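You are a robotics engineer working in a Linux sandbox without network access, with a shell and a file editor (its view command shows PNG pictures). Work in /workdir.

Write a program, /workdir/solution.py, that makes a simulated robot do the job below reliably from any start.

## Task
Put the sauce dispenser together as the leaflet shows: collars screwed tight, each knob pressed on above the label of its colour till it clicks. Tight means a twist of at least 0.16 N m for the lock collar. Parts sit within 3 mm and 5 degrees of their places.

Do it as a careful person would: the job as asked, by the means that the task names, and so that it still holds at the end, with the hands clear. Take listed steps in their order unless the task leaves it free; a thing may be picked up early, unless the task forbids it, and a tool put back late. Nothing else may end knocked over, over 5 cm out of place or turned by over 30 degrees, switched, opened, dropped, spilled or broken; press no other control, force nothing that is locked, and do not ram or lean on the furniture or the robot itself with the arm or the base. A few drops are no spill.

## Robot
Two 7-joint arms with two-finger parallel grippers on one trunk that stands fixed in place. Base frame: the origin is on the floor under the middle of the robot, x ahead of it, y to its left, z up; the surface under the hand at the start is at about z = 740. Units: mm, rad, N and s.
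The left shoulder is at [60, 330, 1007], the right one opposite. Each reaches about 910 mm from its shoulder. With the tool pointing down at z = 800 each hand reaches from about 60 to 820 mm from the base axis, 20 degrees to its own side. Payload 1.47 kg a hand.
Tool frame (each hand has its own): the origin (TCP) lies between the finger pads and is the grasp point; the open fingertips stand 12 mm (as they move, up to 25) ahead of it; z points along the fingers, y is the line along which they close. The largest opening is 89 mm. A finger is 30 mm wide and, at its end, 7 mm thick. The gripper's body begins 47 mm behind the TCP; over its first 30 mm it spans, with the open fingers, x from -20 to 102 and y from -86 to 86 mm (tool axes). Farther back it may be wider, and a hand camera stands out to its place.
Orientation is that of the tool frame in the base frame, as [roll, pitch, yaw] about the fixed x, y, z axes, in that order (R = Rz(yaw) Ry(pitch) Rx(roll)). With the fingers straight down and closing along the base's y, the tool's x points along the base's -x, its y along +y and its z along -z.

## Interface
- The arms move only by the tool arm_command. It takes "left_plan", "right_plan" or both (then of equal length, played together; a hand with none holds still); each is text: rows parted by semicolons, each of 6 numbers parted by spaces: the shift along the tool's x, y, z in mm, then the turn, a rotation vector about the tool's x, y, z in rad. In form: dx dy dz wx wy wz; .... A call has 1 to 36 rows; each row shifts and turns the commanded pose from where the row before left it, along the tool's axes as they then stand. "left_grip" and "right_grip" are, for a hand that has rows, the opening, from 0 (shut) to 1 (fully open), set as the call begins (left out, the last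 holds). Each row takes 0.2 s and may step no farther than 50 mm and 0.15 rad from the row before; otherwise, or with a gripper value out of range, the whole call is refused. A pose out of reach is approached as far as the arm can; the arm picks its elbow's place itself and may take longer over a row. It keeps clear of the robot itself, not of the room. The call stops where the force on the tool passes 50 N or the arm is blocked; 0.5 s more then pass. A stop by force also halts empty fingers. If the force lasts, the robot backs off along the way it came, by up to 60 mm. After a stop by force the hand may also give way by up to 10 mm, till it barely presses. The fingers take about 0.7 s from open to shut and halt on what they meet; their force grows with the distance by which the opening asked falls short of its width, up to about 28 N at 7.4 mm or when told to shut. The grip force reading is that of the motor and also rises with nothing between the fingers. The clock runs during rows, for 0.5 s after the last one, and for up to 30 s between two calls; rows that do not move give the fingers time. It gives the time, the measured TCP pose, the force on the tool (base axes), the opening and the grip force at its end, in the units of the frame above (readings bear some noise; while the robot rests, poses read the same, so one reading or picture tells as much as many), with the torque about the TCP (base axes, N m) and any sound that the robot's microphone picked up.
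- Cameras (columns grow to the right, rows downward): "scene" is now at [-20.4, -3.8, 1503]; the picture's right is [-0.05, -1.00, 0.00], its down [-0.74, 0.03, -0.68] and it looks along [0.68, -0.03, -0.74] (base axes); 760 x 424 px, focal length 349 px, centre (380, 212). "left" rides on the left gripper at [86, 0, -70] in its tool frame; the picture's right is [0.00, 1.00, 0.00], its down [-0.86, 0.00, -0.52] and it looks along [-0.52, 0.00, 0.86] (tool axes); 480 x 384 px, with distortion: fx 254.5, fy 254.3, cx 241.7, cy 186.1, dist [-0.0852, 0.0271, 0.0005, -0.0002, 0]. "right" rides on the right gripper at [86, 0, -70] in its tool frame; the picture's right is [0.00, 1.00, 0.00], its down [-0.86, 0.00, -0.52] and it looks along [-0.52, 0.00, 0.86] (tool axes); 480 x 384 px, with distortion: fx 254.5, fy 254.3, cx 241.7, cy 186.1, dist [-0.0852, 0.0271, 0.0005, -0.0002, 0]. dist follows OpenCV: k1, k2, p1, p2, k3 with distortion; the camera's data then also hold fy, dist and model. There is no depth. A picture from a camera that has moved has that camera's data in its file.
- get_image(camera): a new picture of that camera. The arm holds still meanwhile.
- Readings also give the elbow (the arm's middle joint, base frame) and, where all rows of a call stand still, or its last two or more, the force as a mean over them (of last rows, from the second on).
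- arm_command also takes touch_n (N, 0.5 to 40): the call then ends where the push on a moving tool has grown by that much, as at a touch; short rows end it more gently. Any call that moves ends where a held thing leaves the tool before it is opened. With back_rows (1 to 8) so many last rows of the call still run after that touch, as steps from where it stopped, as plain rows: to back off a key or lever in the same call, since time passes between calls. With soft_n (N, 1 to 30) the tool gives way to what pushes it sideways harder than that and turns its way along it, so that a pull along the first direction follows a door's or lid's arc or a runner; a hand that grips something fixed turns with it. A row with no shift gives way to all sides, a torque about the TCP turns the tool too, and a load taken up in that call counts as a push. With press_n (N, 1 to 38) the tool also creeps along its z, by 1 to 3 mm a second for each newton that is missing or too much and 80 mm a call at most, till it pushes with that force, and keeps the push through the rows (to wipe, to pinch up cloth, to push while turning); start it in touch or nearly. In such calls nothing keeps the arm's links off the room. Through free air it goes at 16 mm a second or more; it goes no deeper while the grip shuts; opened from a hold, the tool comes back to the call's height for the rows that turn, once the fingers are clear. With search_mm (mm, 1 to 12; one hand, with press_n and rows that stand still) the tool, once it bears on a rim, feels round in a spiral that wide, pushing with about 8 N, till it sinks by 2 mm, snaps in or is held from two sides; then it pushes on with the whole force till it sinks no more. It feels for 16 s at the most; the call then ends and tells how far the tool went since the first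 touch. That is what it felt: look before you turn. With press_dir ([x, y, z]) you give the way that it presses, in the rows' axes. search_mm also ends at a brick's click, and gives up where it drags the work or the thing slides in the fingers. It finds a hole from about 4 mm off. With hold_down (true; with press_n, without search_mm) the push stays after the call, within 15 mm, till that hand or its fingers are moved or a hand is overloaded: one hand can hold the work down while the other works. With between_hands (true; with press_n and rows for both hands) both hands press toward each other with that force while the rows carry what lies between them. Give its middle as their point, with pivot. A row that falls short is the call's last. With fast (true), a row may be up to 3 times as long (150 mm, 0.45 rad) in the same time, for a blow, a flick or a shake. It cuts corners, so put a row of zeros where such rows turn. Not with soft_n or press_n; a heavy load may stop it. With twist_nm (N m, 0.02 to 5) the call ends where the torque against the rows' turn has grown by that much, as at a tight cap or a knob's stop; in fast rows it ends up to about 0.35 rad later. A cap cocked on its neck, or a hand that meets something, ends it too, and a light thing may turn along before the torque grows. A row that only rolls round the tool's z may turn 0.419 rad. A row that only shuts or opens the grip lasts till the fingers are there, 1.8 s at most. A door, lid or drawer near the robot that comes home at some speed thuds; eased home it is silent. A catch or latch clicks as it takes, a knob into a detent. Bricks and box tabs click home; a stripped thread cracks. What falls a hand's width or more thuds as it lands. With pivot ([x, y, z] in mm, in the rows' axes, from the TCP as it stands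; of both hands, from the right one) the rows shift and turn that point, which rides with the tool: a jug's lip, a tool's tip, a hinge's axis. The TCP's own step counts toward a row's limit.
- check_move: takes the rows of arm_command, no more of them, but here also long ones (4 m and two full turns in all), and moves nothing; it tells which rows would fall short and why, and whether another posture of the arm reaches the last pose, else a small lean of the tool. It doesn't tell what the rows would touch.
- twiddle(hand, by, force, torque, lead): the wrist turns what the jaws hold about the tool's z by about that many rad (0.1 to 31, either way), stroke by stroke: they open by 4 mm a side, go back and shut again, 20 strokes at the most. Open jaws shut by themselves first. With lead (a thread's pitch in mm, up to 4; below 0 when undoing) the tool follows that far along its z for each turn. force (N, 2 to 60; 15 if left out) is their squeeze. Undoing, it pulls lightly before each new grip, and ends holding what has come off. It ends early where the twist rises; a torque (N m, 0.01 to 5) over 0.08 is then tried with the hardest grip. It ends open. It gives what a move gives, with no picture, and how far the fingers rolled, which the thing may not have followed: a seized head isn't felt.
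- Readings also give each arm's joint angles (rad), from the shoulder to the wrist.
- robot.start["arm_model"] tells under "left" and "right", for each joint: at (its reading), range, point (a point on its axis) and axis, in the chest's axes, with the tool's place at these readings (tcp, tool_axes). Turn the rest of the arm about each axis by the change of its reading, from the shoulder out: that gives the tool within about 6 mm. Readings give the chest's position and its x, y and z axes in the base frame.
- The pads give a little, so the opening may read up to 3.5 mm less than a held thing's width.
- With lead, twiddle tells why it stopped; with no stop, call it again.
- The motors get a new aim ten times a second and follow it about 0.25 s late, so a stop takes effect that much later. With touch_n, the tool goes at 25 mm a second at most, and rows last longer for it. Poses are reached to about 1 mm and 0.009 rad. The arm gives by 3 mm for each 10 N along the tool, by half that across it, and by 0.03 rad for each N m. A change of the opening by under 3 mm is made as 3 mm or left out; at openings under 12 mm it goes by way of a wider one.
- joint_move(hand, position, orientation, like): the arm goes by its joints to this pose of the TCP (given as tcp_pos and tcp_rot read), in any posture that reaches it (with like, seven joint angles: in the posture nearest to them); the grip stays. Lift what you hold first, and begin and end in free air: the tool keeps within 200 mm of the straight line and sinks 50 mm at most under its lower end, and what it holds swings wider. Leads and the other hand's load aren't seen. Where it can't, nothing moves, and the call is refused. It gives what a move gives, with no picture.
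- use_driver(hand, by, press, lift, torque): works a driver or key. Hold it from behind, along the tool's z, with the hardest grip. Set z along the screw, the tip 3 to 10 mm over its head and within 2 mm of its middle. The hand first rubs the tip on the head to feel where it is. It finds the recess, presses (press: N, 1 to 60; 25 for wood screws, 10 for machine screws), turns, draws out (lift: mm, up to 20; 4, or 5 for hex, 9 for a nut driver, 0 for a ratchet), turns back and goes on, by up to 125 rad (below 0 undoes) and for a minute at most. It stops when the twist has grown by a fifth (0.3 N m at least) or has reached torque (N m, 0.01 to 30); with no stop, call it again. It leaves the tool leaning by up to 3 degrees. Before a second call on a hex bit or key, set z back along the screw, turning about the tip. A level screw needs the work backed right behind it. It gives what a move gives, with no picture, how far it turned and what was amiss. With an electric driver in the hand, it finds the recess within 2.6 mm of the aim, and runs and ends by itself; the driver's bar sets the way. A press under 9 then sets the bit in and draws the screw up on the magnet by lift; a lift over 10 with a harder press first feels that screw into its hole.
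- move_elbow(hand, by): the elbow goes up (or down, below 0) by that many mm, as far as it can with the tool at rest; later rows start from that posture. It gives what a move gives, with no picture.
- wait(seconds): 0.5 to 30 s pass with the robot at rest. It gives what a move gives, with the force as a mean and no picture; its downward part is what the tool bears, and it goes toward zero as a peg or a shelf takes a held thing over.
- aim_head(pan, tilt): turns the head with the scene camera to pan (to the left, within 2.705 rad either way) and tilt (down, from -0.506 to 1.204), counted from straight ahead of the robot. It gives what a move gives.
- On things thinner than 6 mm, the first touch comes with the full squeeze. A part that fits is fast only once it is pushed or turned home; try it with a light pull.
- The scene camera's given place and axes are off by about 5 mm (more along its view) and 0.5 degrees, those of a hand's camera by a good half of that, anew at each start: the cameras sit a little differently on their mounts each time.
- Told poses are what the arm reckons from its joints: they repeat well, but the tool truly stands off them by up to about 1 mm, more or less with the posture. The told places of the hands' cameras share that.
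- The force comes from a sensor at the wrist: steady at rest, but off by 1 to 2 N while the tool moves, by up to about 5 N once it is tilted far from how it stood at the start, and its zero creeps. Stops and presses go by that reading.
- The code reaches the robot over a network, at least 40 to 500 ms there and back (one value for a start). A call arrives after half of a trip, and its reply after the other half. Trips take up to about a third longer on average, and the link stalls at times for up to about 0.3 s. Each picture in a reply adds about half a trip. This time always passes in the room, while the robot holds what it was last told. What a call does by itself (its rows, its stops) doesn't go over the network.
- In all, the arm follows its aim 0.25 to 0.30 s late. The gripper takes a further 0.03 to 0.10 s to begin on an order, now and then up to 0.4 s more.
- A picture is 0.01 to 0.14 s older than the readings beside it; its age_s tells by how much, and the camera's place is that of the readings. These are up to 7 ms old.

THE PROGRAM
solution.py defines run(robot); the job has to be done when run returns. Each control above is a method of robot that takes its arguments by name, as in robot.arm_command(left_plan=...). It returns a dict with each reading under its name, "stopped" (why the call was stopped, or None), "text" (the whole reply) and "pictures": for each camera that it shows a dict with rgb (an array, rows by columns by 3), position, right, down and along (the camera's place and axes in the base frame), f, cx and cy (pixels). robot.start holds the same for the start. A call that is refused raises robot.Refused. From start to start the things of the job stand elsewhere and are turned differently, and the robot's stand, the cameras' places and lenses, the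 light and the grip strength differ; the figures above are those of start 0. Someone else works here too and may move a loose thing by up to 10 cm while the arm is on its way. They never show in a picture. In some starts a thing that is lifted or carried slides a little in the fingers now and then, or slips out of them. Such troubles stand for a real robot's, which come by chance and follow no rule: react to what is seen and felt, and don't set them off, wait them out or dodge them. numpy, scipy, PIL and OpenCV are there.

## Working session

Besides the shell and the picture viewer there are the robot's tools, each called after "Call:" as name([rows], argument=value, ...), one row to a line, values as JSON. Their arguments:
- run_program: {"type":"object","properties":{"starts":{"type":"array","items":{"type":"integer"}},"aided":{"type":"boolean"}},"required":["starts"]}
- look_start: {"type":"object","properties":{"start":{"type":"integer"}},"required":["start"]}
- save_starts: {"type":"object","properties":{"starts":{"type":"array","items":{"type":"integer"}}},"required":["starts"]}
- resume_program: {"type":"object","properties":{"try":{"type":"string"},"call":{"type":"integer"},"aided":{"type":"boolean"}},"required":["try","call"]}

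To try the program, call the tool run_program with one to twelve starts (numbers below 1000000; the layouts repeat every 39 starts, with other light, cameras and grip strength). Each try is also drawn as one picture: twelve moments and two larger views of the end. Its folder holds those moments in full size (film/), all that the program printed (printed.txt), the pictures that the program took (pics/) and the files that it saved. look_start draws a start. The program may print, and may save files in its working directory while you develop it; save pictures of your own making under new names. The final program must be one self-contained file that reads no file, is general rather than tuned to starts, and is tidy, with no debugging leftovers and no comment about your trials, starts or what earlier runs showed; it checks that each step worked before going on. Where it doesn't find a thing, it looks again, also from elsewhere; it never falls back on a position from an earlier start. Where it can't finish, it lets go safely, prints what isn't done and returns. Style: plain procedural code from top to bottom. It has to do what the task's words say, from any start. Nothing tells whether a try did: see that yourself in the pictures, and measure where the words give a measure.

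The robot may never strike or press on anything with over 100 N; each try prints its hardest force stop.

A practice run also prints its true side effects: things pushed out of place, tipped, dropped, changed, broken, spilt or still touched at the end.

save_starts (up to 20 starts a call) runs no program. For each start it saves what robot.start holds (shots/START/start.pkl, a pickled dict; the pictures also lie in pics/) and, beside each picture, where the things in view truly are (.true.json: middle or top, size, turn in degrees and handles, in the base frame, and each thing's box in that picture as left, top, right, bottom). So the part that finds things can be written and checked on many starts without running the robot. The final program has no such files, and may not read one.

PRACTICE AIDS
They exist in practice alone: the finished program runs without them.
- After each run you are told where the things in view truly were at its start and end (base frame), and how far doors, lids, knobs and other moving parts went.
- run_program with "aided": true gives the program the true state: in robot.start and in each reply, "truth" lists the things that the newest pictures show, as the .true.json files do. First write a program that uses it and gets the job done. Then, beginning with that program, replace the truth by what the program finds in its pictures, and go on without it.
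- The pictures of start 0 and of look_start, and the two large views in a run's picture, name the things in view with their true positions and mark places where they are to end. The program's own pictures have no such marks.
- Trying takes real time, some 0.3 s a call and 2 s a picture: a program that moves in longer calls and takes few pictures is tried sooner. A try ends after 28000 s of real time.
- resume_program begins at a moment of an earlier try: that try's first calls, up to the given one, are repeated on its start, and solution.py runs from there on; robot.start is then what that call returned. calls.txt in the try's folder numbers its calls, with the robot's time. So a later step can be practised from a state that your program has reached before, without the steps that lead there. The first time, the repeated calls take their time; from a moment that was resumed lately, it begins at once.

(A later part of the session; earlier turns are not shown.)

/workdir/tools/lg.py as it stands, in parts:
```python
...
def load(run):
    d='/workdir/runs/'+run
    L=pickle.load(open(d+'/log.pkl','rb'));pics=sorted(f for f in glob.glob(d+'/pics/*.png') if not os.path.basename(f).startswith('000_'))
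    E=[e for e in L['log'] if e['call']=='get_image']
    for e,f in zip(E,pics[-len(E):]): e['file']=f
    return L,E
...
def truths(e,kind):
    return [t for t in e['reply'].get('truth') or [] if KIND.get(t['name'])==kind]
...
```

Call:
run_program(starts=[134,135,136,137,138,139,140,141,142,143,144,145], aided=true)

```text
start 134: the program ran to its end; ended at 521 s after 133 calls; force stops 0; side effects: none; picture: runs/031_start134/film.png
truly, at the start (base frame, mm): sauce dispenser middle [629.0, -53.0, 784.0], turned 165.0 degrees; spout lid middle [661.0, 218.0, 777.0], turned -90.0 degrees; pump barrel middle [710.0, 105.0, 799.0], turned -90.0 degrees; valve ball middle [426.0, 238.0, 748.0], turned -90.0 degrees; pump spring middle [560.0, 86.0, 764.0], turned -157.0 degrees; pump plunger middle [635.0, 105.0, 791.0], turned -90.0 degrees; spout lid middle [661.0, -378.0, 777.0], turned -90.0 degrees; pump barrel middle [710.0, -265.0, 799.0], turned -90.0 degrees; valve ball middle [517.0, -335.0, 752.0], turned -91.0 degrees; pump spring middle [594.0, -268.0, 764.0], turned -15.0 degrees; pump plunger middle [635.0, -265.0, 791.0], turned -90.0 degrees; lock collar middle [527.0, 184.0, 752.0], turned -153.0 degrees; red pump knob middle [530.0, 250.0, 755.0], turned -90.0 degrees; lock collar middle [560.0, -350.0, 752.0], turned -90.0 degrees; yellow pump knob middle [450.0, -361.0, 751.0], turned 109.0 degrees; second pump tray middle [620.0, -335.0, 753.0], turned -90.0 degrees
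truly, at the end (base frame, mm): sauce dispenser middle [533.0, -43.0, 784.0], turned 164.0 degrees; spout lid middle [553.0, 50.0, 774.0], turned 76.0 degrees; pump barrel middle [710.0, 105.0, 799.0], turned -90.0 degrees; valve ball middle [426.0, 238.0, 748.0], turned -90.0 degrees; pump plunger middle [661.0, 133.0, 758.0], turned -33.0 degrees; spout lid middle [661.0, -378.0, 777.0], turned -90.0 degrees; pump barrel middle [710.0, -265.0, 799.0], turned -90.0 degrees; valve ball middle [517.0, -335.0, 752.0], turned -91.0 degrees; pump spring middle [594.0, -268.0, 764.0], turned -15.0 degrees; pump plunger middle [635.0, -265.0, 791.0], turned -90.0 degrees; lock collar middle [527.0, 184.0, 752.0], turned -153.0 degrees; red pump knob middle [530.0, 250.0, 755.0], turned -90.0 degrees; lock collar middle [560.0, -350.0, 752.0], turned -90.0 degrees; yellow pump knob middle [450.0, -361.0, 751.0], turned 109.0 degrees; teal t-shirt middle [708.0, 409.0, 788.0], its own corners (two of the hem, then the upper outer ends) [[716.0, 315.0, 748.0], [689.0, 419.0, 746.0], [837.0, 328.0, 756.0], [648.0, 340.0, 745.0]], the middle of its top edge [740.0, 519.0, 749.0], 12% lying open; red napkin middle [573.0, -595.0, 765.0], its own corners [[520.0, -503.0, 746.0], [520.0, -648.0, 747.0], [600.0, -687.0, 789.0], [634.0, -507.0, 746.0]], 35% lying open
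red pump: the lid slipped out of the fingers
Stopped: the lid of the red pump could not be fitted
Not done: lid (left hand), lid (right hand), barrel (left hand), barrel (right hand), ball (left hand), ball (right hand), spring (left hand), spring (right hand), plunger (left hand), plunger (right hand), collar (left hand), collar (right hand), knob (left hand), knob (right hand)
done 0 of 14, 133 calls, sim 521 s, real 1038 s

start 135: the program ran to its end; ended at 1068 s after 626 calls; force stops 0; side effects: none; picture: runs/031_start135/film.png
truly, at the start (base frame, mm): sauce dispenser middle [697.0, -127.0, 784.0], turned -94.0 degrees; spout lid middle [761.0, 168.0, 777.0], turned -90.0 degrees; pump barrel middle [612.0, 53.0, 799.0], turned -65.0 degrees; valve ball middle [519.0, 145.0, 748.0], turned -73.0 degrees; pump spring middle [760.0, 32.0, 764.0], turned 69.0 degrees; pump plunger middle [714.0, 78.0, 791.0], turned 134.0 degrees; spout lid middle [761.0, -428.0, 777.0], turned -90.0 degrees; pump barrel middle [810.0, -315.0, 799.0], turned -90.0 degrees; valve ball middle [617.0, -398.0, 752.0], turned -106.0 degrees; pump spring middle [665.0, -310.0, 764.0], turned -90.0 degrees; pump plunger middle [623.0, -306.0, 791.0], turned 156.0 degrees; lock collar middle [625.0, 310.0, 748.0], turned -76.0 degrees; red pump knob middle [561.0, 199.0, 751.0], turned -55.0 degrees; lock collar middle [619.0, -451.0, 752.0], turned 43.0 degrees; yellow pump knob middle [536.0, -425.0, 751.0], turned 151.0 degrees; first pump tray middle [720.0, 125.0, 753.0], turned -90.0 degrees
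truly, at the end (base frame, mm): sauce dispenser middle [585.0, -126.0, 784.0], turned -94.0 degrees; spout lid middle [575.0, -65.0, 854.0], turned -95.0 degrees; pump barrel middle [590.0, -67.0, 812.0], turned -95.0 degrees; pump plunger middle [590.0, -67.0, 874.0], turned 113.0 degrees; spout lid middle [567.0, -185.0, 854.0], turned -95.0 degrees; pump barrel middle [582.0, -186.0, 812.0], turned -95.0 degrees; pump plunger middle [582.0, -186.0, 874.0], turned 168.0 degrees; lock collar middle [590.0, -67.0, 864.0], turned 130.0 degrees; red pump knob middle [590.0, -67.0, 924.0], turned -89.0 degrees; lock collar middle [582.0, -186.0, 864.0], turned 46.0 degrees; yellow pump knob middle [582.0, -186.0, 924.0], turned 177.0 degrees; cane basket middle [645.0, -628.0, 760.0], turned -90.0 degrees; red napkin middle [673.0, -645.0, 765.0], its own corners [[620.0, -553.0, 746.0], [620.0, -698.0, 747.0], [699.0, -738.0, 789.0], [734.0, -557.0, 746.0]], 35% lying open; second pump tray middle [720.0, -385.0, 753.0], turned -90.0 degrees; teal t-shirt middle [808.0, 359.0, 788.0], its own corners (two of the hem, then the upper outer ends) [[816.0, 265.0, 748.0], [789.0, 369.0, 746.0], [937.0, 278.0, 756.0], [748.0, 290.0, 745.0]], the middle of its top edge [840.0, 469.0, 749.0], 12% lying open; laundry basket middle [830.0, 367.0, 782.0], turned -90.0 degrees
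yellow pump: the lid slipped out of the fingers
red pump: the barrel slipped out of the fingers
yellow pump: the collar slipped out of the fingers
The dispenser is assembled.
done 14 of 14, 626 calls, sim 1068 s, real 2040 s

start 136: the program ran to its end; ended at 996 s after 619 calls; force stops 0; side effects: none; picture: runs/031_start136/film.png
truly, at the start (base frame, mm): sauce dispenser middle [614.0, -29.0, 784.0], turned 99.0 degrees; spout lid middle [661.0, 268.0, 777.0], turned -90.0 degrees; pump barrel middle [710.0, 155.0, 799.0], turned -90.0 degrees; valve ball middle [407.0, 298.0, 748.0], turned 77.0 degrees; pump spring middle [508.0, 134.0, 764.0], turned -176.0 degrees; pump plunger middle [571.0, 144.0, 791.0], turned -98.0 degrees; spout lid middle [661.0, -328.0, 777.0], turned -90.0 degrees; pump barrel middle [710.0, -215.0, 799.0], turned -90.0 degrees; valve ball middle [550.0, -255.0, 752.0], turned -23.0 degrees; pump spring middle [591.0, -194.0, 764.0], turned -111.0 degrees; pump plunger middle [635.0, -215.0, 791.0], turned -90.0 degrees; lock collar middle [472.0, 383.0, 748.0], turned -48.0 degrees; red pump knob middle [527.0, 255.0, 755.0], turned 37.0 degrees; lock collar middle [560.0, -300.0, 752.0], turned -90.0 degrees; yellow pump knob middle [505.0, -317.0, 755.0], turned 13.0 degrees; first pump tray middle [620.0, 225.0, 753.0], turned -90.0 degrees
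truly, at the end (base frame, mm): sauce dispenser middle [545.0, -31.0, 784.0], turned 98.0 degrees; spout lid middle [569.0, -90.0, 854.0], turned 98.0 degrees; pump barrel middle [557.0, -92.0, 812.0], turned -81.0 degrees; pump plunger middle [557.0, -92.0, 874.0], turned -119.0 degrees; spout lid middle [550.0, 30.0, 854.0], turned 97.0 degrees; pump barrel middle [537.0, 28.0, 812.0], turned -83.0 degrees; pump plunger middle [537.0, 28.0, 874.0], turned -96.0 degrees; lock collar middle [557.0, -92.0, 864.0], turned -18.0 degrees; red pump knob middle [557.0, -92.0, 924.0], turned 0.0 degrees; lock collar middle [537.0, 28.0, 864.0], turned 32.0 degrees; yellow pump knob middle [537.0, 28.0, 924.0], turned 51.0 degrees; teal t-shirt middle [708.0, 459.0, 788.0], its own corners (two of the hem, then the upper outer ends) [[716.0, 365.0, 748.0], [689.0, 469.0, 746.0], [837.0, 378.0, 756.0], [648.0, 390.0, 745.0]], the middle of its top edge [740.0, 569.0, 749.0], 12% lying open; red napkin middle [573.0, -545.0, 765.0], its own corners [[520.0, -453.0, 746.0], [520.0, -598.0, 747.0], [600.0, -637.0, 789.0], [634.0, -457.0, 746.0]], 35% lying open; cane basket middle [545.0, -528.0, 760.0], turned -90.0 degrees; laundry basket middle [730.0, 467.0, 782.0], turned -90.0 degrees; second pump tray middle [620.0, -285.0, 753.0], turned -90.0 degrees
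yellow pump: the lid slipped out of the fingers
red pump: the spring slipped out of the fingers
red pump: the spring is not where it was
yellow pump: the plunger slipped out of the fingers
The dispenser is assembled.
done 14 of 14, 619 calls, sim 996 s, real 1909 s

start 137: the program ran to its end; ended at 886 s after 518 calls; force stops 0; side effects: none; picture: runs/031_start137/film.png
truly, at the start (base frame, mm): sauce dispenser middle [679.0, -81.0, 784.0], turned -91.0 degrees; spout lid middle [761.0, 218.0, 777.0], turned -90.0 degrees; pump barrel middle [810.0, 105.0, 799.0], turned -90.0 degrees; valve ball middle [610.0, 253.0, 752.0], turned -141.0 degrees; pump spring middle [611.0, 90.0, 764.0], turned -137.0 degrees; pump plunger middle [729.0, 135.0, 791.0], turned 179.0 degrees; spout lid middle [761.0, -378.0, 777.0], turned -90.0 degrees; pump barrel middle [768.0, -251.0, 799.0], turned 149.0 degrees; valve ball middle [613.0, -342.0, 752.0], turned -19.0 degrees; pump spring middle [665.0, -260.0, 764.0], turned -90.0 degrees; pump plunger middle [605.0, -261.0, 791.0], turned 12.0 degrees; lock collar middle [537.0, 135.0, 748.0], turned -1.0 degrees; red pump knob middle [613.0, 339.0, 751.0], turned 30.0 degrees; lock collar middle [660.0, -350.0, 752.0], turned -90.0 degrees; yellow pump knob middle [558.0, -345.0, 751.0], turned 120.0 degrees; cane basket middle [645.0, -578.0, 760.0], turned -90.0 degrees
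truly, at the end (base frame, mm): sauce dispenser middle [620.0, -76.0, 784.0], turned -91.0 degrees; spout lid middle [607.0, -15.0, 854.0], turned -92.0 degrees; pump barrel middle [622.0, -16.0, 812.0], turned 178.0 degrees; pump plunger middle [621.0, -16.0, 874.0], turned 170.0 degrees; spout lid middle [606.0, -134.0, 854.0], turned -91.0 degrees; pump barrel middle [621.0, -135.0, 812.0], turned 180.0 degrees; pump plunger middle [621.0, -135.0, 874.0], turned 25.0 degrees; lock collar middle [622.0, -16.0, 864.0], turned -9.0 degrees; red pump knob middle [621.0, -16.0, 924.0], turned 135.0 degrees; lock collar middle [621.0, -135.0, 864.0], turned 101.0 degrees; yellow pump knob middle [621.0, -135.0, 924.0], turned 135.0 degrees; cane basket middle [645.0, -578.0, 760.0], turned -90.0 degrees; red napkin middle [673.0, -595.0, 765.0], its own corners [[620.0, -503.0, 746.0], [620.0, -648.0, 747.0], [700.0, -688.0, 789.0], [734.0, -507.0, 746.0]], 35% lying open; teal t-shirt middle [808.0, 409.0, 788.0], its own corners (two of the hem, then the upper outer ends) [[816.0, 315.0, 748.0], [789.0, 419.0, 746.0], [937.0, 328.0, 756.0], [748.0, 340.0, 745.0]], the middle of its top edge [840.0, 519.0, 749.0], 12% lying open; second pump tray middle [720.0, -335.0, 753.0], turned -90.0 degrees; laundry basket middle [830.0, 417.0, 782.0], turned -90.0 degrees
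red pump: the barrel slipped out of the fingers
red pump: the plunger slipped out of the fingers
red pump: the collar slipped out of the fingers
The dispenser is assembled.
done 14 of 14, 518 calls, sim 886 s, real 1719 s

start 138: the program ran to its end; ended at 1591 s after 1008 calls; force stops 0; side effects: none; picture: runs/031_start138/film.png
truly, at the start (base frame, mm): sauce dispenser middle [606.0, -134.0, 784.0], turned 166.0 degrees; spout lid middle [661.0, 168.0, 777.0], turned -90.0 degrees; pump barrel middle [710.0, 55.0, 799.0], turned -90.0 degrees; valve ball middle [509.0, 315.0, 748.0], turned -50.0 degrees; pump spring middle [534.0, 60.0, 764.0], turned -131.0 degrees; pump plunger middle [635.0, 55.0, 791.0], turned -90.0 degrees; spout lid middle [661.0, -428.0, 777.0], turned -90.0 degrees; pump barrel middle [508.0, -326.0, 799.0], turned -45.0 degrees; valve ball middle [497.0, -375.0, 752.0], turned 89.0 degrees; pump spring middle [683.0, -291.0, 764.0], turned 59.0 degrees; pump plunger middle [775.0, -391.0, 787.0], turned -82.0 degrees; lock collar middle [523.0, 138.0, 752.0], turned 56.0 degrees; red pump knob middle [422.0, 198.0, 751.0], turned 32.0 degrees; lock collar middle [515.0, -432.0, 752.0], turned 176.0 degrees; yellow pump knob middle [437.0, -359.0, 751.0], turned -50.0 degrees; first pump tray middle [620.0, 125.0, 753.0], turned -90.0 degrees
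truly, at the end (base frame, mm): sauce dispenser middle [505.0, -77.0, 784.0], turned 165.0 degrees; spout lid middle [566.0, -78.0, 854.0], turned 165.0 degrees; pump barrel middle [563.0, -91.0, 812.0], turned 164.0 degrees; valve ball middle [563.0, -92.0, 773.0], turned -35.0 degrees; pump spring middle [534.0, 60.0, 764.0], turned -131.0 degrees; pump plunger middle [635.0, 55.0, 791.0], turned -90.0 degrees; spout lid middle [451.0, -47.0, 854.0], turned 166.0 degrees; pump barrel middle [447.0, -61.0, 812.0], turned -14.0 degrees; pump spring middle [644.0, -216.0, 752.0], turned 54.0 degrees; pump plunger middle [775.0, -391.0, 787.0], turned -82.0 degrees; lock collar middle [523.0, 138.0, 752.0], turned 56.0 degrees; red pump knob middle [422.0, 198.0, 751.0], turned 32.0 degrees; lock collar middle [515.0, -432.0, 752.0], turned 176.0 degrees; yellow pump knob middle [437.0, -359.0, 751.0], turned -50.0 degrees; teal t-shirt middle [708.0, 359.0, 788.0], its own corners (two of the hem, then the upper outer ends) [[716.0, 265.0, 748.0], [689.0, 369.0, 746.0], [837.0, 278.0, 756.0], [648.0, 290.0, 745.0]], the middle of its top edge [740.0, 469.0, 749.0], 12% lying open; second pump tray middle [620.0, -385.0, 753.0], turned -90.0 degrees
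yellow pump: the lid slipped out of the fingers
yellow pump: the lid is not seen in its place
yellow pump: the lid is not seen in its place
red pump: the ball slipped out of the fingers
yellow pump: the spring slipped out of the fingers
yellow pump: the spring could not be stood up
yellow pump: the spring could not be stood up
yellow pump: the spring could not be stood up
yellow pump: the spring could not be stood up
yellow pump: the spring could not be stood up
yellow pump: the spring could not be stood up
Stopped: the spring of the yellow pump could not be fitted
Not done: spring (left hand), spring (right hand), plunger (left hand), plunger (right hand), collar (left hand), collar (right hand), knob (left hand), knob (right hand)
done 6 of 14, 1008 calls, sim 1591 s, real 2566 s

start 139: the program ran to its end; ended at 896 s after 562 calls; force stops 0; side effects: none; picture: runs/031_start139/film.png
truly, at the start (base frame, mm): sauce dispenser middle [687.0, 24.0, 784.0], turned 179.0 degrees; spout lid middle [761.0, 318.0, 777.0], turned -90.0 degrees; pump barrel middle [810.0, 205.0, 799.0], turned -90.0 degrees; valve ball middle [555.0, 424.0, 748.0], turned 76.0 degrees; pump spring middle [628.0, 205.0, 764.0], turned 36.0 degrees; pump plunger middle [682.0, 219.0, 791.0], turned 116.0 degrees; spout lid middle [767.0, -274.0, 777.0], turned -87.0 degrees; pump barrel middle [810.0, -159.0, 799.0], turned -87.0 degrees; valve ball middle [602.0, -259.0, 752.0], turned -12.0 degrees; pump spring middle [604.0, -173.0, 764.0], turned 127.0 degrees; pump plunger middle [692.0, -150.0, 791.0], turned 91.0 degrees; lock collar middle [511.0, 266.0, 748.0], turned 97.0 degrees; red pump knob middle [617.0, 447.0, 751.0], turned 178.0 degrees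; lock collar middle [665.0, -252.0, 752.0], turned -87.0 degrees; yellow pump knob middle [638.0, -313.0, 755.0], turned -87.0 degrees; red napkin middle [673.0, -495.0, 765.0], its own corners [[620.0, -403.0, 746.0], [620.0, -548.0, 747.0], [700.0, -587.0, 789.0], [734.0, -407.0, 746.0]], 35% lying open
truly, at the end (base frame, mm): sauce dispenser middle [597.0, 50.0, 784.0], turned 180.0 degrees; spout lid middle [658.0, 64.0, 854.0], turned 179.0 degrees; pump barrel middle [658.0, 51.0, 812.0], turned -91.0 degrees; pump plunger middle [659.0, 50.0, 874.0], turned 82.0 degrees; spout lid middle [538.0, 64.0, 854.0], turned 178.0 degrees; pump barrel middle [537.0, 51.0, 812.0], turned -91.0 degrees; pump plunger middle [537.0, 51.0, 874.0], turned 117.0 degrees; lock collar middle [658.0, 51.0, 864.0], turned 104.0 degrees; red pump knob middle [659.0, 50.0, 924.0], turned -2.0 degrees; lock collar middle [537.0, 51.0, 864.0], turned -79.0 degrees; yellow pump knob middle [537.0, 51.0, 924.0], turned -101.0 degrees; red napkin middle [673.0, -495.0, 765.0], its own corners [[620.0, -403.0, 746.0], [620.0, -548.0, 747.0], [700.0, -587.0, 789.0], [734.0, -407.0, 746.0]], 35% lying open; cane basket middle [645.0, -478.0, 760.0], turned -90.0 degrees; teal t-shirt middle [807.0, 509.0, 788.0], its own corners (two of the hem, then the upper outer ends) [[816.0, 415.0, 748.0], [789.0, 519.0, 746.0], [936.0, 428.0, 756.0], [748.0, 440.0, 745.0]], the middle of its top edge [840.0, 619.0, 749.0], 12% lying open; laundry basket middle [830.0, 517.0, 782.0], turned -90.0 degrees; first pump tray middle [720.0, 275.0, 753.0], turned -90.0 degrees
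yellow pump: the ball slipped out of the fingers
yellow pump: the spring slipped out of the fingers
yellow pump: the knob slipped out of the fingers
The dispenser is assembled.
done 14 of 14, 562 calls, sim 896 s, real 1861 s

start 140: the program ran to its end; ended at 758 s after 510 calls; force stops 0; side effects: none; picture: runs/031_start140/film.png
truly, at the start (base frame, mm): sauce dispenser middle [536.0, 80.0, 784.0], turned -170.0 degrees; spout lid middle [661.0, 368.0, 777.0], turned -90.0 degrees; pump barrel middle [710.0, 255.0, 799.0], turned -90.0 degrees; valve ball middle [529.0, 341.0, 752.0], turned 38.0 degrees; pump spring middle [715.0, 201.0, 760.0], turned -124.0 degrees; pump plunger middle [635.0, 255.0, 791.0], turned -90.0 degrees; spout lid middle [661.0, -228.0, 777.0], turned -90.0 degrees; pump barrel middle [710.0, -115.0, 799.0], turned -90.0 degrees; valve ball middle [543.0, -282.0, 752.0], turned 0.0 degrees; pump spring middle [565.0, -110.0, 764.0], turned -90.0 degrees; pump plunger middle [635.0, -115.0, 791.0], turned -90.0 degrees; lock collar middle [401.0, 314.0, 748.0], turned -115.0 degrees; red pump knob middle [515.0, 401.0, 755.0], turned -155.0 degrees; lock collar middle [452.0, -158.0, 748.0], turned 44.0 degrees; yellow pump knob middle [452.0, -240.0, 751.0], turned -18.0 degrees; first pump tray middle [620.0, 325.0, 753.0], turned -90.0 degrees
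truly, at the end (base frame, mm): sauce dispenser middle [536.0, 80.0, 784.0], turned -170.0 degrees; spout lid middle [593.0, 104.0, 854.0], turned -171.0 degrees; pump barrel middle [596.0, 89.0, 812.0], turned -171.0 degrees; pump plunger middle [597.0, 89.0, 874.0], turned -88.0 degrees; spout lid middle [474.0, 84.0, 854.0], turned -171.0 degrees; pump barrel middle [477.0, 70.0, 812.0], turned -82.0 degrees; lock collar middle [596.0, 89.0, 864.0], turned -95.0 degrees; red pump knob middle [597.0, 89.0, 924.0], turned 95.0 degrees; lock collar middle [477.0, 70.0, 864.0], turned 86.0 degrees; yellow pump knob middle [477.0, 71.0, 924.0], turned 38.0 degrees; red napkin middle [573.0, -445.0, 765.0], its own corners [[520.0, -353.0, 746.0], [520.0, -498.0, 747.0], [600.0, -537.0, 789.0], [634.0, -357.0, 746.0]], 35% lying open; cane basket middle [545.0, -428.0, 760.0], turned -90.0 degrees; teal t-shirt middle [707.0, 559.0, 788.0], its own corners (two of the hem, then the upper outer ends) [[716.0, 465.0, 748.0], [689.0, 569.0, 746.0], [836.0, 478.0, 756.0], [648.0, 490.0, 745.0]], the middle of its top edge [740.0, 669.0, 749.0], 12% lying open; laundry basket middle [730.0, 567.0, 782.0], turned -90.0 degrees; first pump tray middle [620.0, 325.0, 753.0], turned -90.0 degrees; second pump tray middle [620.0, -185.0, 753.0], turned -90.0 degrees
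yellow pump: the spring slipped out of the fingers
red pump: the plunger slipped out of the fingers
red pump: the knob slipped out of the fingers
The dispenser is assembled.
done 14 of 14, 510 calls, sim 758 s, real 1613 s

start 141: the program ran to its end; ended at 540 s after 278 calls; force stops 0; side effects: none; picture: runs/031_start141/film.png
truly, at the start (base frame, mm): sauce dispenser middle [622.0, 71.0, 784.0], turned -91.0 degrees; spout lid middle [712.0, 372.0, 777.0], turned -90.0 degrees; pump barrel middle [762.0, 259.0, 799.0], turned -90.0 degrees; valve ball middle [559.0, 332.0, 752.0], turned 165.0 degrees; pump spring middle [549.0, 235.0, 764.0], turned 139.0 degrees; pump plunger middle [663.0, 238.0, 791.0], turned 148.0 degrees; spout lid middle [711.0, -228.0, 777.0], turned -90.0 degrees; pump barrel middle [760.0, -115.0, 799.0], turned -90.0 degrees; valve ball middle [547.0, -180.0, 752.0], turned -163.0 degrees; pump spring middle [640.0, -117.0, 764.0], turned 127.0 degrees; pump plunger middle [556.0, -105.0, 791.0], turned -123.0 degrees; lock collar middle [478.0, 385.0, 748.0], turned 162.0 degrees; red pump knob middle [594.0, 506.0, 751.0], turned -104.0 degrees; lock collar middle [574.0, -269.0, 752.0], turned 86.0 degrees; yellow pump knob middle [493.0, -277.0, 751.0], turned 99.0 degrees; first pump tray middle [671.0, 328.0, 753.0], turned -90.0 degrees
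truly, at the end (base frame, mm): sauce dispenser middle [622.0, 71.0, 784.0], turned -91.0 degrees; spout lid middle [610.0, 130.0, 854.0], turned -91.0 degrees; pump barrel middle [762.0, 259.0, 799.0], turned -90.0 degrees; valve ball middle [559.0, 332.0, 752.0], turned 165.0 degrees; pump spring middle [549.0, 235.0, 764.0], turned 139.0 degrees; pump plunger middle [663.0, 238.0, 791.0], turned 148.0 degrees; spout lid middle [606.0, 12.0, 854.0], turned -91.0 degrees; pump barrel middle [475.0, -13.0, 795.0], turned 105.0 degrees; valve ball middle [547.0, -180.0, 752.0], turned -163.0 degrees; pump spring middle [640.0, -117.0, 764.0], turned 127.0 degrees; pump plunger middle [556.0, -105.0, 791.0], turned -123.0 degrees; lock collar middle [478.0, 385.0, 748.0], turned 162.0 degrees; red pump knob middle [594.0, 506.0, 751.0], turned -104.0 degrees; lock collar middle [574.0, -269.0, 752.0], turned 86.0 degrees; yellow pump knob middle [493.0, -277.0, 751.0], turned 99.0 degrees; red napkin middle [623.0, -445.0, 765.0], its own corners [[570.0, -353.0, 746.0], [570.0, -498.0, 747.0], [650.0, -537.0, 789.0], [684.0, -357.0, 746.0]], 35% lying open
yellow pump: the lid is not where it was
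yellow pump: the barrel slipped out of the fingers
yellow pump: the arm did not get where it was sent: it bears on something
yellow pump: the barrel is not where it was
Stopped: the barrel of the yellow pump could not be fitted
Not done: barrel (left hand), barrel (right hand), ball (left hand), ball (right hand), spring (left hand), spring (right hand), plunger (left hand), plunger (right hand), collar (left hand), collar (right hand), knob (left hand), knob (right hand)
done 2 of 14, 278 calls, sim 540 s, real 1023 s

start 142: the program ran to its end; ended at 1124 s after 674 calls; force stops 0; side effects: none; picture: runs/031_start142/film.png
truly, at the start (base frame, mm): sauce dispenser middle [613.0, 74.0, 784.0], turned -22.0 degrees; spout lid middle [661.0, 368.0, 777.0], turned -90.0 degrees; pump barrel middle [710.0, 255.0, 799.0], turned -90.0 degrees; valve ball middle [541.0, 505.0, 748.0], turned 151.0 degrees; pump spring middle [570.0, 281.0, 764.0], turned -144.0 degrees; pump plunger middle [500.0, 262.0, 791.0], turned -179.0 degrees; spout lid middle [661.0, -228.0, 777.0], turned -90.0 degrees; pump barrel middle [710.0, -115.0, 799.0], turned -90.0 degrees; valve ball middle [398.0, -193.0, 748.0], turned -15.0 degrees; pump spring middle [578.0, -103.0, 764.0], turned -169.0 degrees; pump plunger middle [521.0, -130.0, 791.0], turned -64.0 degrees; lock collar middle [424.0, 466.0, 748.0], turned -114.0 degrees; red pump knob middle [410.0, 339.0, 751.0], turned -12.0 degrees; lock collar middle [524.0, -249.0, 752.0], turned 158.0 degrees; yellow pump knob middle [446.0, -276.0, 751.0], turned -69.0 degrees; second pump tray middle [620.0, -185.0, 753.0], turned -90.0 degrees
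truly, at the end (base frame, mm): sauce dispenser middle [532.0, 87.0, 784.0], turned -22.0 degrees; spout lid middle [472.0, 97.0, 854.0], turned -24.0 degrees; pump barrel middle [477.0, 109.0, 812.0], turned -113.0 degrees; pump plunger middle [478.0, 109.0, 874.0], turned 155.0 degrees; spout lid middle [582.0, 51.0, 854.0], turned -24.0 degrees; pump barrel middle [588.0, 65.0, 812.0], turned -114.0 degrees; pump plunger middle [589.0, 65.0, 874.0], turned -49.0 degrees; lock collar middle [477.0, 109.0, 864.0], turned -12.0 degrees; red pump knob middle [478.0, 109.0, 924.0], turned -36.0 degrees; lock collar middle [588.0, 65.0, 864.0], turned -173.0 degrees; yellow pump knob middle [589.0, 65.0, 924.0], turned -16.0 degrees; red napkin middle [573.0, -445.0, 765.0], its own corners [[520.0, -353.0, 746.0], [520.0, -498.0, 747.0], [600.0, -537.0, 789.0], [634.0, -357.0, 746.0]], 35% lying open; cane basket middle [545.0, -428.0, 760.0], turned -90.0 degrees; teal t-shirt middle [708.0, 559.0, 788.0], its own corners (two of the hem, then the upper outer ends) [[716.0, 465.0, 748.0], [689.0, 569.0, 746.0], [837.0, 478.0, 756.0], [648.0, 490.0, 745.0]], the middle of its top edge [740.0, 669.0, 749.0], 12% lying open; laundry basket middle [730.0, 567.0, 782.0], turned -90.0 degrees; first pump tray middle [620.0, 325.0, 753.0], turned -90.0 degrees
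yellow pump: the barrel slipped out of the fingers
yellow pump: the plunger slipped out of the fingers
yellow pump: the collar slipped out of the fingers
yellow pump: the collar is not where it was
The dispenser is assembled.
done 14 of 14, 674 calls, sim 1124 s, real 2173 s

start 143: the program ran to its end; ended at 1058 s after 626 calls; force stops 0; side effects: none; picture: runs/031_start143/film.png
truly, at the start (base frame, mm): sauce dispenser middle [617.0, -117.0, 784.0], turned 5.0 degrees; spout lid middle [658.0, 162.0, 777.0], turned -86.0 degrees; pump barrel middle [715.0, 53.0, 799.0], turned -86.0 degrees; valve ball middle [500.0, 99.0, 752.0], turned -172.0 degrees; pump spring middle [514.0, 37.0, 764.0], turned -38.0 degrees; pump plunger middle [595.0, 28.0, 791.0], turned 17.0 degrees; spout lid middle [661.0, -428.0, 777.0], turned -90.0 degrees; pump barrel middle [710.0, -315.0, 799.0], turned -90.0 degrees; valve ball middle [437.0, -399.0, 748.0], turned 110.0 degrees; pump spring middle [565.0, -310.0, 764.0], turned -90.0 degrees; pump plunger middle [520.0, -311.0, 791.0], turned 37.0 degrees; lock collar middle [559.0, 127.0, 752.0], turned -86.0 degrees; red pump knob middle [409.0, 185.0, 751.0], turned 73.0 degrees; lock collar middle [507.0, -404.0, 752.0], turned -168.0 degrees; yellow pump knob middle [503.0, -466.0, 755.0], turned 1.0 degrees; second pump tray middle [620.0, -385.0, 753.0], turned -90.0 degrees
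truly, at the end (base frame, mm): sauce dispenser middle [599.0, -95.0, 784.0], turned 4.0 degrees; spout lid middle [541.0, -113.0, 854.0], turned 3.0 degrees; pump barrel middle [541.0, -99.0, 812.0], turned -176.0 degrees; pump plunger middle [541.0, -99.0, 874.0], turned 4.0 degrees; spout lid middle [661.0, -105.0, 854.0], turned 3.0 degrees; pump barrel middle [660.0, -90.0, 812.0], turned -87.0 degrees; pump plunger middle [660.0, -90.0, 874.0], turned -133.0 degrees; lock collar middle [541.0, -99.0, 864.0], turned -178.0 degrees; red pump knob middle [541.0, -99.0, 924.0], turned 61.0 degrees; lock collar middle [660.0, -90.0, 864.0], turned -33.0 degrees; yellow pump knob middle [660.0, -90.0, 924.0], turned -72.0 degrees; teal t-shirt middle [708.0, 359.0, 788.0], its own corners (two of the hem, then the upper outer ends) [[716.0, 265.0, 748.0], [689.0, 369.0, 746.0], [837.0, 278.0, 756.0], [648.0, 290.0, 745.0]], the middle of its top edge [740.0, 469.0, 749.0], 12% lying open; second pump tray middle [620.0, -385.0, 753.0], turned -90.0 degrees; red napkin middle [573.0, -645.0, 765.0], its own corners [[520.0, -553.0, 746.0], [520.0, -698.0, 747.0], [599.0, -737.0, 789.0], [634.0, -557.0, 746.0]], 35% lying open; cane basket middle [545.0, -628.0, 760.0], turned -90.0 degrees; laundry basket middle [730.0, 367.0, 782.0], turned -90.0 degrees
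red pump: the lid slipped out of the fingers
yellow pump: the spring slipped out of the fingers
yellow pump: the hand met something on its way to the spring
yellow pump: the plunger slipped out of the fingers
The dispenser is assembled.
done 14 of 14, 626 calls, sim 1058 s, real 2022 s

start 144: the program ran to its end; ended at 849 s after 587 calls; force stops 0; side effects: none; picture: runs/031_start144/film.png
truly, at the start (base frame, mm): sauce dispenser middle [629.0, 21.0, 784.0], turned -86.0 degrees; spout lid middle [711.0, 318.0, 777.0], turned -90.0 degrees; pump barrel middle [760.0, 205.0, 799.0], turned -90.0 degrees; valve ball middle [520.0, 387.0, 748.0], turned 166.0 degrees; pump spring middle [558.0, 192.0, 764.0], turned -83.0 degrees; pump plunger middle [662.0, 181.0, 791.0], turned -151.0 degrees; spout lid middle [711.0, -278.0, 777.0], turned -90.0 degrees; pump barrel middle [760.0, -165.0, 799.0], turned -90.0 degrees; valve ball middle [564.0, -242.0, 752.0], turned 105.0 degrees; pump spring middle [604.0, -176.0, 764.0], turned -7.0 degrees; pump plunger middle [713.0, -188.0, 791.0], turned 96.0 degrees; lock collar middle [463.0, 253.0, 748.0], turned -84.0 degrees; red pump knob middle [468.0, 315.0, 751.0], turned 96.0 degrees; lock collar middle [610.0, -250.0, 752.0], turned -90.0 degrees; yellow pump knob middle [488.0, -328.0, 751.0], turned 34.0 degrees; second pump tray middle [670.0, -235.0, 753.0], turned -90.0 degrees
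truly, at the end (base frame, mm): sauce dispenser middle [629.0, 21.0, 784.0], turned -86.0 degrees; spout lid middle [611.0, 80.0, 854.0], turned -88.0 degrees; pump barrel middle [625.0, 81.0, 812.0], turned -88.0 degrees; pump plunger middle [626.0, 80.0, 874.0], turned -145.0 degrees; spout lid middle [619.0, -39.0, 854.0], turned -87.0 degrees; pump barrel middle [634.0, -39.0, 812.0], turned 3.0 degrees; pump plunger middle [634.0, -38.0, 874.0], turned 106.0 degrees; lock collar middle [625.0, 81.0, 864.0], turned -42.0 degrees; red pump knob middle [626.0, 80.0, 924.0], turned 71.0 degrees; lock collar middle [634.0, -39.0, 864.0], turned 15.0 degrees; yellow pump knob middle [634.0, -38.0, 924.0], turned -68.0 degrees; red napkin middle [623.0, -495.0, 765.0], its own corners [[570.0, -403.0, 746.0], [570.0, -548.0, 747.0], [650.0, -587.0, 789.0], [684.0, -407.0, 746.0]], 35% lying open; cane basket middle [595.0, -478.0, 760.0], turned -90.0 degrees; teal t-shirt middle [758.0, 509.0, 788.0], its own corners (two of the hem, then the upper outer ends) [[766.0, 415.0, 748.0], [739.0, 519.0, 746.0], [887.0, 428.0, 756.0], [698.0, 440.0, 745.0]], the middle of its top edge [790.0, 619.0, 749.0], 12% lying open; laundry basket middle [780.0, 517.0, 782.0], turned -90.0 degrees; first pump tray middle [670.0, 275.0, 753.0], turned -90.0 degrees
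red pump: the ball slipped out of the fingers
red pump: the spring slipped out of the fingers
yellow pump: the plunger slipped out of the fingers
yellow pump: the plunger slipped out of the fingers
The dispenser is assembled.
done 14 of 14, 587 calls, sim 849 s, real 1715 s

start 145: the program ran to its end; ended at 1030 s after 535 calls; force stops 0; side effects: none; picture: runs/031_start145/film.png
truly, at the start (base frame, mm): sauce dispenser middle [654.0, -101.0, 784.0], turned 17.0 degrees; spout lid middle [763.0, 192.0, 777.0], turned -89.0 degrees; pump barrel middle [814.0, 80.0, 799.0], turned -89.0 degrees; valve ball middle [523.0, 248.0, 748.0], turned 36.0 degrees; pump spring middle [670.0, 71.0, 764.0], turned -89.0 degrees; pump plunger middle [739.0, 78.0, 791.0], turned -89.0 degrees; spout lid middle [761.0, -378.0, 777.0], turned -90.0 degrees; pump barrel middle [810.0, -265.0, 799.0], turned -90.0 degrees; valve ball middle [623.0, -401.0, 752.0], turned -82.0 degrees; pump spring middle [665.0, -260.0, 764.0], turned -90.0 degrees; pump plunger middle [747.0, -292.0, 791.0], turned -12.0 degrees; lock collar middle [588.0, 328.0, 748.0], turned 116.0 degrees; red pump knob middle [520.0, 154.0, 751.0], turned -131.0 degrees; lock collar middle [538.0, -417.0, 748.0], turned 58.0 degrees; yellow pump knob middle [562.0, -333.0, 751.0], turned -26.0 degrees; second pump tray middle [720.0, -335.0, 753.0], turned -90.0 degrees
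truly, at the end (base frame, mm): sauce dispenser middle [558.0, -108.0, 784.0], turned 18.0 degrees; spout lid middle [505.0, -140.0, 854.0], turned 17.0 degrees; pump barrel middle [502.0, -127.0, 812.0], turned -73.0 degrees; pump plunger middle [502.0, -128.0, 874.0], turned -118.0 degrees; spout lid middle [619.0, -103.0, 854.0], turned 17.0 degrees; pump barrel middle [616.0, -89.0, 812.0], turned -73.0 degrees; pump plunger middle [616.0, -89.0, 874.0], turned 4.0 degrees; lock collar middle [502.0, -127.0, 864.0], turned 97.0 degrees; red pump knob middle [502.0, -128.0, 924.0], turned -159.0 degrees; lock collar middle [616.0, -89.0, 864.0], turned 69.0 degrees; yellow pump knob middle [616.0, -89.0, 924.0], turned -9.0 degrees; cane basket middle [645.0, -578.0, 760.0], turned -90.0 degrees; red napkin middle [673.0, -595.0, 765.0], its own corners [[620.0, -503.0, 746.0], [620.0, -648.0, 747.0], [700.0, -688.0, 789.0], [734.0, -507.0, 746.0]], 35% lying open; teal t-shirt middle [808.0, 409.0, 788.0], its own corners (two of the hem, then the upper outer ends) [[816.0, 315.0, 748.0], [789.0, 419.0, 746.0], [937.0, 328.0, 756.0], [748.0, 340.0, 745.0]], the middle of its top edge [840.0, 519.0, 749.0], 12% lying open; second pump tray middle [720.0, -335.0, 753.0], turned -90.0 degrees; laundry basket middle [830.0, 417.0, 782.0], turned -90.0 degrees
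yellow pump: the lid slipped out of the fingers
yellow pump: the spring slipped out of the fingers
red pump: the collar slipped out of the fingers
The dispenser is assembled.
done 14 of 14, 535 calls, sim 1030 s, real 1950 s
```

```bash
cd /workdir; cp /tmp/final_candidate.py solution.py; echo 134; tail -n +8 runs/031_start134/log.txt | cut -c1-170; echo 141; grep -n "" runs/031_start141/log.txt | tail -n 32 | cut -c1-170; echo 138; grep -A32 "DROP right spring" runs/031_start138/log.txt | cut -c1-190
```

```text
134
  96.1 #45   loose lid q 0.81 [675.7, 218.6, 775.4] err [0.7, 0.6, -1.6] yaw -0.1 tilt 0.0/0
 101.7 #47   feel free z 793.1 F [0.2, -0.2, 0.8] T [0.04, 0.03, 0.01] w 20.8
 105.1 #49 PLANNED {('left', 'lid'): 0.54, ('left', 'plunger'): 0.23, ('left', 'spring'): 0.02}
 109.3 #50 DROP left lid 0.54 [654.1, 80.6, 946.9]
 112.3 #52 TROUBLE in ('insert', 'left', 'lid') the lid slipped out of the fingers
 188.0 #77   loose lid q 0.49 none
 188.0 #77   inspect ('left', 'lid') [577.7, 77.9, 805.4] False
 286.0 #98   inspect ('left', 'lid') [418.7, 11.9, 826.6] False
 316.7 #101   loose lid q 0.48 none
 316.7 #101   inspect ('left', 'lid') [577.7, 77.9, 805.4] False
 416.5 #120 POSTURE left True [0.21, 0.2, -0.54, 1.56, 0.1, 1.42, -0.34]
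 421.3 #123   inspect ('left', 'lid') [530.1, -16.2, 830.6] False
 452.9 #126   loose lid q 0.48 none
 452.9 #126   inspect ('left', 'lid') [577.3, 77.4, 805.5] False
 484.4 #129   loose lid q 0.48 none
 484.4 #129   inspect ('left', 'lid') [577.3, 77.4, 805.5] False
 484.4 #129 SEARCHED ('left', 'lid') False
 484.4 #129 FAILED left lid
141
40: 174.1 #128   feel free z 858.5 F [-0.8, -0.4, -0.3] T [0.07, -0.12, 0.01] w 50.2
41: 178.9 #131 DROP right barrel 0.31 [754.4, -106.8, 863.6]
42: 178.9 #132 HEARD thud
43: 181.0 #133 TROUBLE in ('insert', 'right', 'barrel') the barrel slipped out of the fingers
44: 239.6 #160 POSTURE right True [0.22, 0.2, -0.55, 1.56, 0.1, 1.41, -0.34]
45: 246.3 #164   loose barrel q 0.42 [789.7, -43.6, 763.1] err [0.7, 0.4, 0.1] yaw -8.4 tilt 84.8/96
46: 246.3 #164   inspect ('right', 'barrel') [789.7, -43.6, 763.9] True
47: 246.3 #164 SEARCHED ('right', 'barrel') True [789.7, -43.6, 763.1] err [0.7, 0.4, 0.1] yaw -8.4 tilt 84.8/96
48: 273.5 #167   loose barrel q 0.40 [789.6, -43.6, 762.9] err [0.6, 0.4, -0.1] yaw -8.4 tilt 84.8/96
49: 273.5 #168 GRASP right ('right', 'barrel') [757.74, -87.13, 788.05, 1.06, 0.75, -0.59] tw 0.72 open 50 cost 92
50: 283.1 #172   feel free z 788.0 F [-0.6, -0.2, 0.1] T [0.02, -0.05, -0.05] w 50.2
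51: 285.7 #175 SETDOWN right [662.85, -170.04, 854.67, 1.43, -0.53, 0.07] (0.0, 0.0)
52: 297.3 #178   feel touched foot [660.6, -189.2, 744.4] F [-0.3, -0.2, 0.8] T [0.04, -0.01, 0.02] w 32.3
53: 305.9 #183 GRASP right ('right', 'barrel') [660.53, -189.5, 858.46, 0.23, 0.0, 0.0] tw 0.00 open 50 cost 0
54: 309.2 #186   loose barrel q 0.27 none
55: 311.5 #189   loose barrel q 0.31 [660.7, -189.5, 797.3] err [-0.3, -0.5, -1.7] yaw 26.1 tilt 0.0/180
56: 316.9 #193   feel free z 855.7 F [-0.3, 0.0, 0.1] T [0.01, -0.03, 0.0] w 49.8
57: 322.8 #198   held barrel q 0.18 err [-1.0, 0.1, -2.5] yaw 26.7 tilt 0.9/180
58: 322.8 #198   seated lid q 0.77 [621.4, 12.1, 820.7] err [0.5, 0.5, -0.7] yaw 0.1 tilt 0.3/0
59: 330.6 #201   feel free foot [621.1, 12.3, 825.3] F [-0.3, 0.7, -0.2] T [-0.09, -0.03, 0.01] w 32.7
60: 332.1 #202   feel touched foot [621.5, 12.0, 815.1] F [-0.3, 0.7, 0.2] T [-0.15, -0.04, 0.01] w 32.7
61: 332.1 #203   held barrel q 0.16 err [-0.4, -0.0, -1.9] yaw 27.1 tilt 0.1/179
62: 332.1 #203   seated lid q 0.76 [621.4, 12.1, 820.8] err [0.6, 0.5, -0.6] yaw 0.2 tilt 0.4/0
63: 335.1 #204 TROUBLE in ('pass_gate', 'right') the arm did not get where it was sent: it bears on something
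64: 335.1 #205 SETDOWN right [481.32, -8.67, 854.24, 0.65, -0.01, 0.01] (0.0, 0.0)
65: 347.0 #209   feel free foot [479.3, -10.7, 727.1] F [-0.8, 0.1, -0.4] T [-0.01, -0.11, 0.01] w 32.3
66: 354.2 #214 GRASP right ('right', 'barrel') [479.49, -10.4, 854.46, 0.83, 0.0, 0.0] tw 0.18 open 50 cost 0
67: 358.6 #217   loose barrel q 0.20 none
68: 361.6 #220   loose barrel q 0.20 none
69: 361.6 #220 TROUBLE in ('measure_from_above',) the barrel is not where it was
70: 505.8 #274 SEARCHED ('right', 'barrel') False
71: 505.8 #274 FAILED right barrel
138
 585.8 #427 DROP right spring 0.53 [601.6, -212.8, 884.3]
 585.8 #428 HEARD thud
 588.2 #429 TROUBLE in ('insert', 'right', 'spring') the spring slipped out of the fingers
 632.4 #454   loose spring q 0.36 [625.3, -214.6, 753.2] err [2.3, -2.6, 1.2] yaw 0.0 tilt 90.0/90
 632.4 #454   inspect ('right', 'spring') [624.7, -213.1, 752.9] True
 632.4 #454 SEARCHED ('right', 'spring') True [625.3, -214.6, 753.2] err [2.3, -2.6, 1.2] yaw 0.0 tilt 90.0/90
 638.2 #457   loose spring q 0.45 [623.3, -214.4, 753.5] err [0.3, -2.4, 1.5] yaw 0.0 tilt 90.0/90
 638.2 #458 GRASP right ('right', 'spring') [627.12, -214.69, 772.46, -0.09, 0.03, 0.3] tw -0.29 open 41 cost 119
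 648.9 #462   feel free z 771.8 F [0.9, -0.6, -1.0] T [0.07, 0.18, -0.04] w 40.4
 651.8 #465 SETDOWN right [627.15, -220.65, 770.33, -0.63, 0.18, 0.24] (1.5707963267948966, 12)
 660.6 #468   feel touched foot [640.1, -229.9, 753.6] F [1.0, -0.8, 0.0] T [0.13, 0.15, -0.03] w 24.8
 672.0 #475   loose spring q 0.48 [622.9, -219.7, 752.6] err [-0.1, -1.7, 0.6] yaw 0.0 tilt 90.0/90
 672.0 #476 GRASP right ('right', 'spring') [621.13, -218.67, 768.51, -0.54, 0.0, -0.0] tw -0.74 open 41 cost 101
 683.0 #480   feel free z 768.1 F [0.5, -0.5, -0.1] T [0.07, 0.09, -0.01] w 41.2
 686.2 #483 SETDOWN right [642.78, -217.32, 767.51, -0.63, -0.0, -0.0] (1.5707963267948966, 12)
 692.8 #486   feel touched foot [659.8, -229.6, 752.7] F [0.5, -0.8, 0.0] T [0.1, 0.09, -0.02] w 24.4
 704.1 #493   loose spring q 0.46 [643.3, -219.1, 752.7] err [0.3, -2.1, 0.7] yaw 0.0 tilt 90.0/90
 704.1 #494 GRASP right ('right', 'spring') [641.56, -218.06, 768.59, -0.55, 0.0, -0.0] tw -0.74 open 41 cost 101
 715.0 #498   feel free z 768.5 F [1.0, -0.7, -0.1] T [0.09, 0.18, -0.02] w 40.8
 718.0 #501 SETDOWN right [642.5, -217.11, 767.84, -0.63, -0.0, -0.0] (1.5707963267948966, 12)
 724.8 #504   feel touched foot [660.6, -230.9, 753.1] F [0.7, -0.6, 0.3] T [0.08, 0.14, -0.01] w 24.4
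 736.0 #511   loose spring q 0.46 [644.1, -220.0, 752.8] err [0.1, -2.0, 0.8] yaw 0.0 tilt 90.0/90
 736.0 #512 GRASP right ('right', 'spring') [642.34, -218.99, 768.68, -0.54, 0.0, -0.0] tw -0.73 open 41 cost 101
 747.0 #516   feel free z 768.2 F [0.7, -0.6, -0.3] T [0.08, 0.13, -0.01] w 41.2
 749.9 #519 SETDOWN right [642.38, -217.02, 767.5, -0.63, -0.0, -0.0] (1.5707963267948966, 12)
 756.6 #522   feel touched foot [660.3, -230.6, 753.4] F [0.8, -0.9, 0.2] T [0.12, 0.12, -0.01] w 24.8
 767.9 #529   loose spring q 0.47 [643.5, -220.3, 752.7] err [0.5, -2.3, 0.7] yaw 0.0 tilt 90.0/90
 767.9 #530 GRASP right ('right', 'spring') [641.79, -219.27, 768.59, -0.55, 0.0, -0.0] tw -0.74 open 41 cost 101
 778.8 #534   feel free z 769.3 F [0.4, -0.8, -0.1] T [0.13, 0.1, -0.01] w 41.2
 781.7 #537 SETDOWN right [642.4, -217.03, 768.7, -0.63, -0.0, -0.0] (1.5707963267948966, 12)
 787.9 #540   feel touched foot [660.3, -230.1, 752.6] F [0.6, -0.6, 0.1] T [0.1, 0.09, 0.0] w 24.8
 800.1 #549   loose spring q 0.45 [644.1, -219.3, 752.6] err [1.1, -1.3, 0.6] yaw 0.0 tilt 90.0/90
 800.1 #550 GRASP right ('right', 'spring') [642.35, -218.25, 768.47, -0.54, 0.0, -0.0] tw -0.73 open 41 cost 101
```

```bash
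cd /workdir; cat > /tmp/t7.py <<'E'
import sys;sys.argv=['x']
exec(open('tools/cover.py').read().split("if __name__=='__main__':\n    if")[0])
L,E=load('031_start134');e=[e for e in E if e['n']==77][0];print(truths(e,'lid'))
a=cv2.imread(e['file']);e2=[e for e in E if 55<e['n']<75][2];b=cv2.imread(e2['file'])
L,E=load('031_start141');e=[e for e in E if e['n']==164][0];c=cv2.imread(e['file']);print(truths(e,'barrel'))
L,E=load('031_start138');e=[e for e in E if e['n']==511][0];d=cv2.imread(e['file'])
cv2.imwrite('/tmp/m.png',np.vstack([np.hstack([a,b]),np.hstack([c,d])]))
E
python3 /tmp/t7.py
```

```text
[{'name': 'spout lid', 'centre': [553.0, 50.0, 774.0], 'size': [116.0, 168.0, 65.0], 'yaw': 76.0, 'tilt': 134, 'foot_top_z': [707.0, 842.0]}, {'name': 'spout lid', 'centre': [661.0, -378.0, 777.0], 'size': [116.0, 168.0, 65.0], 'yaw': -90.0, 'tilt': 0, 'foot_top_z': [744.0, 809.0]}]
[{'name': 'pump barrel', 'centre': [762.0, 259.0, 799.0], 'size': [40.0, 40.0, 110.0], 'yaw': -90.0, 'tilt': 0, 'foot_top_z': [744.0, 854.0]}, {'name': 'pump barrel', 'centre': [789.0, -44.0, 763.0], 'size': [40.0, 40.0, 110.0], 'yaw': 56.0, 'tilt': 96, 'foot_top_z': [737.0, 788.0]}]
```

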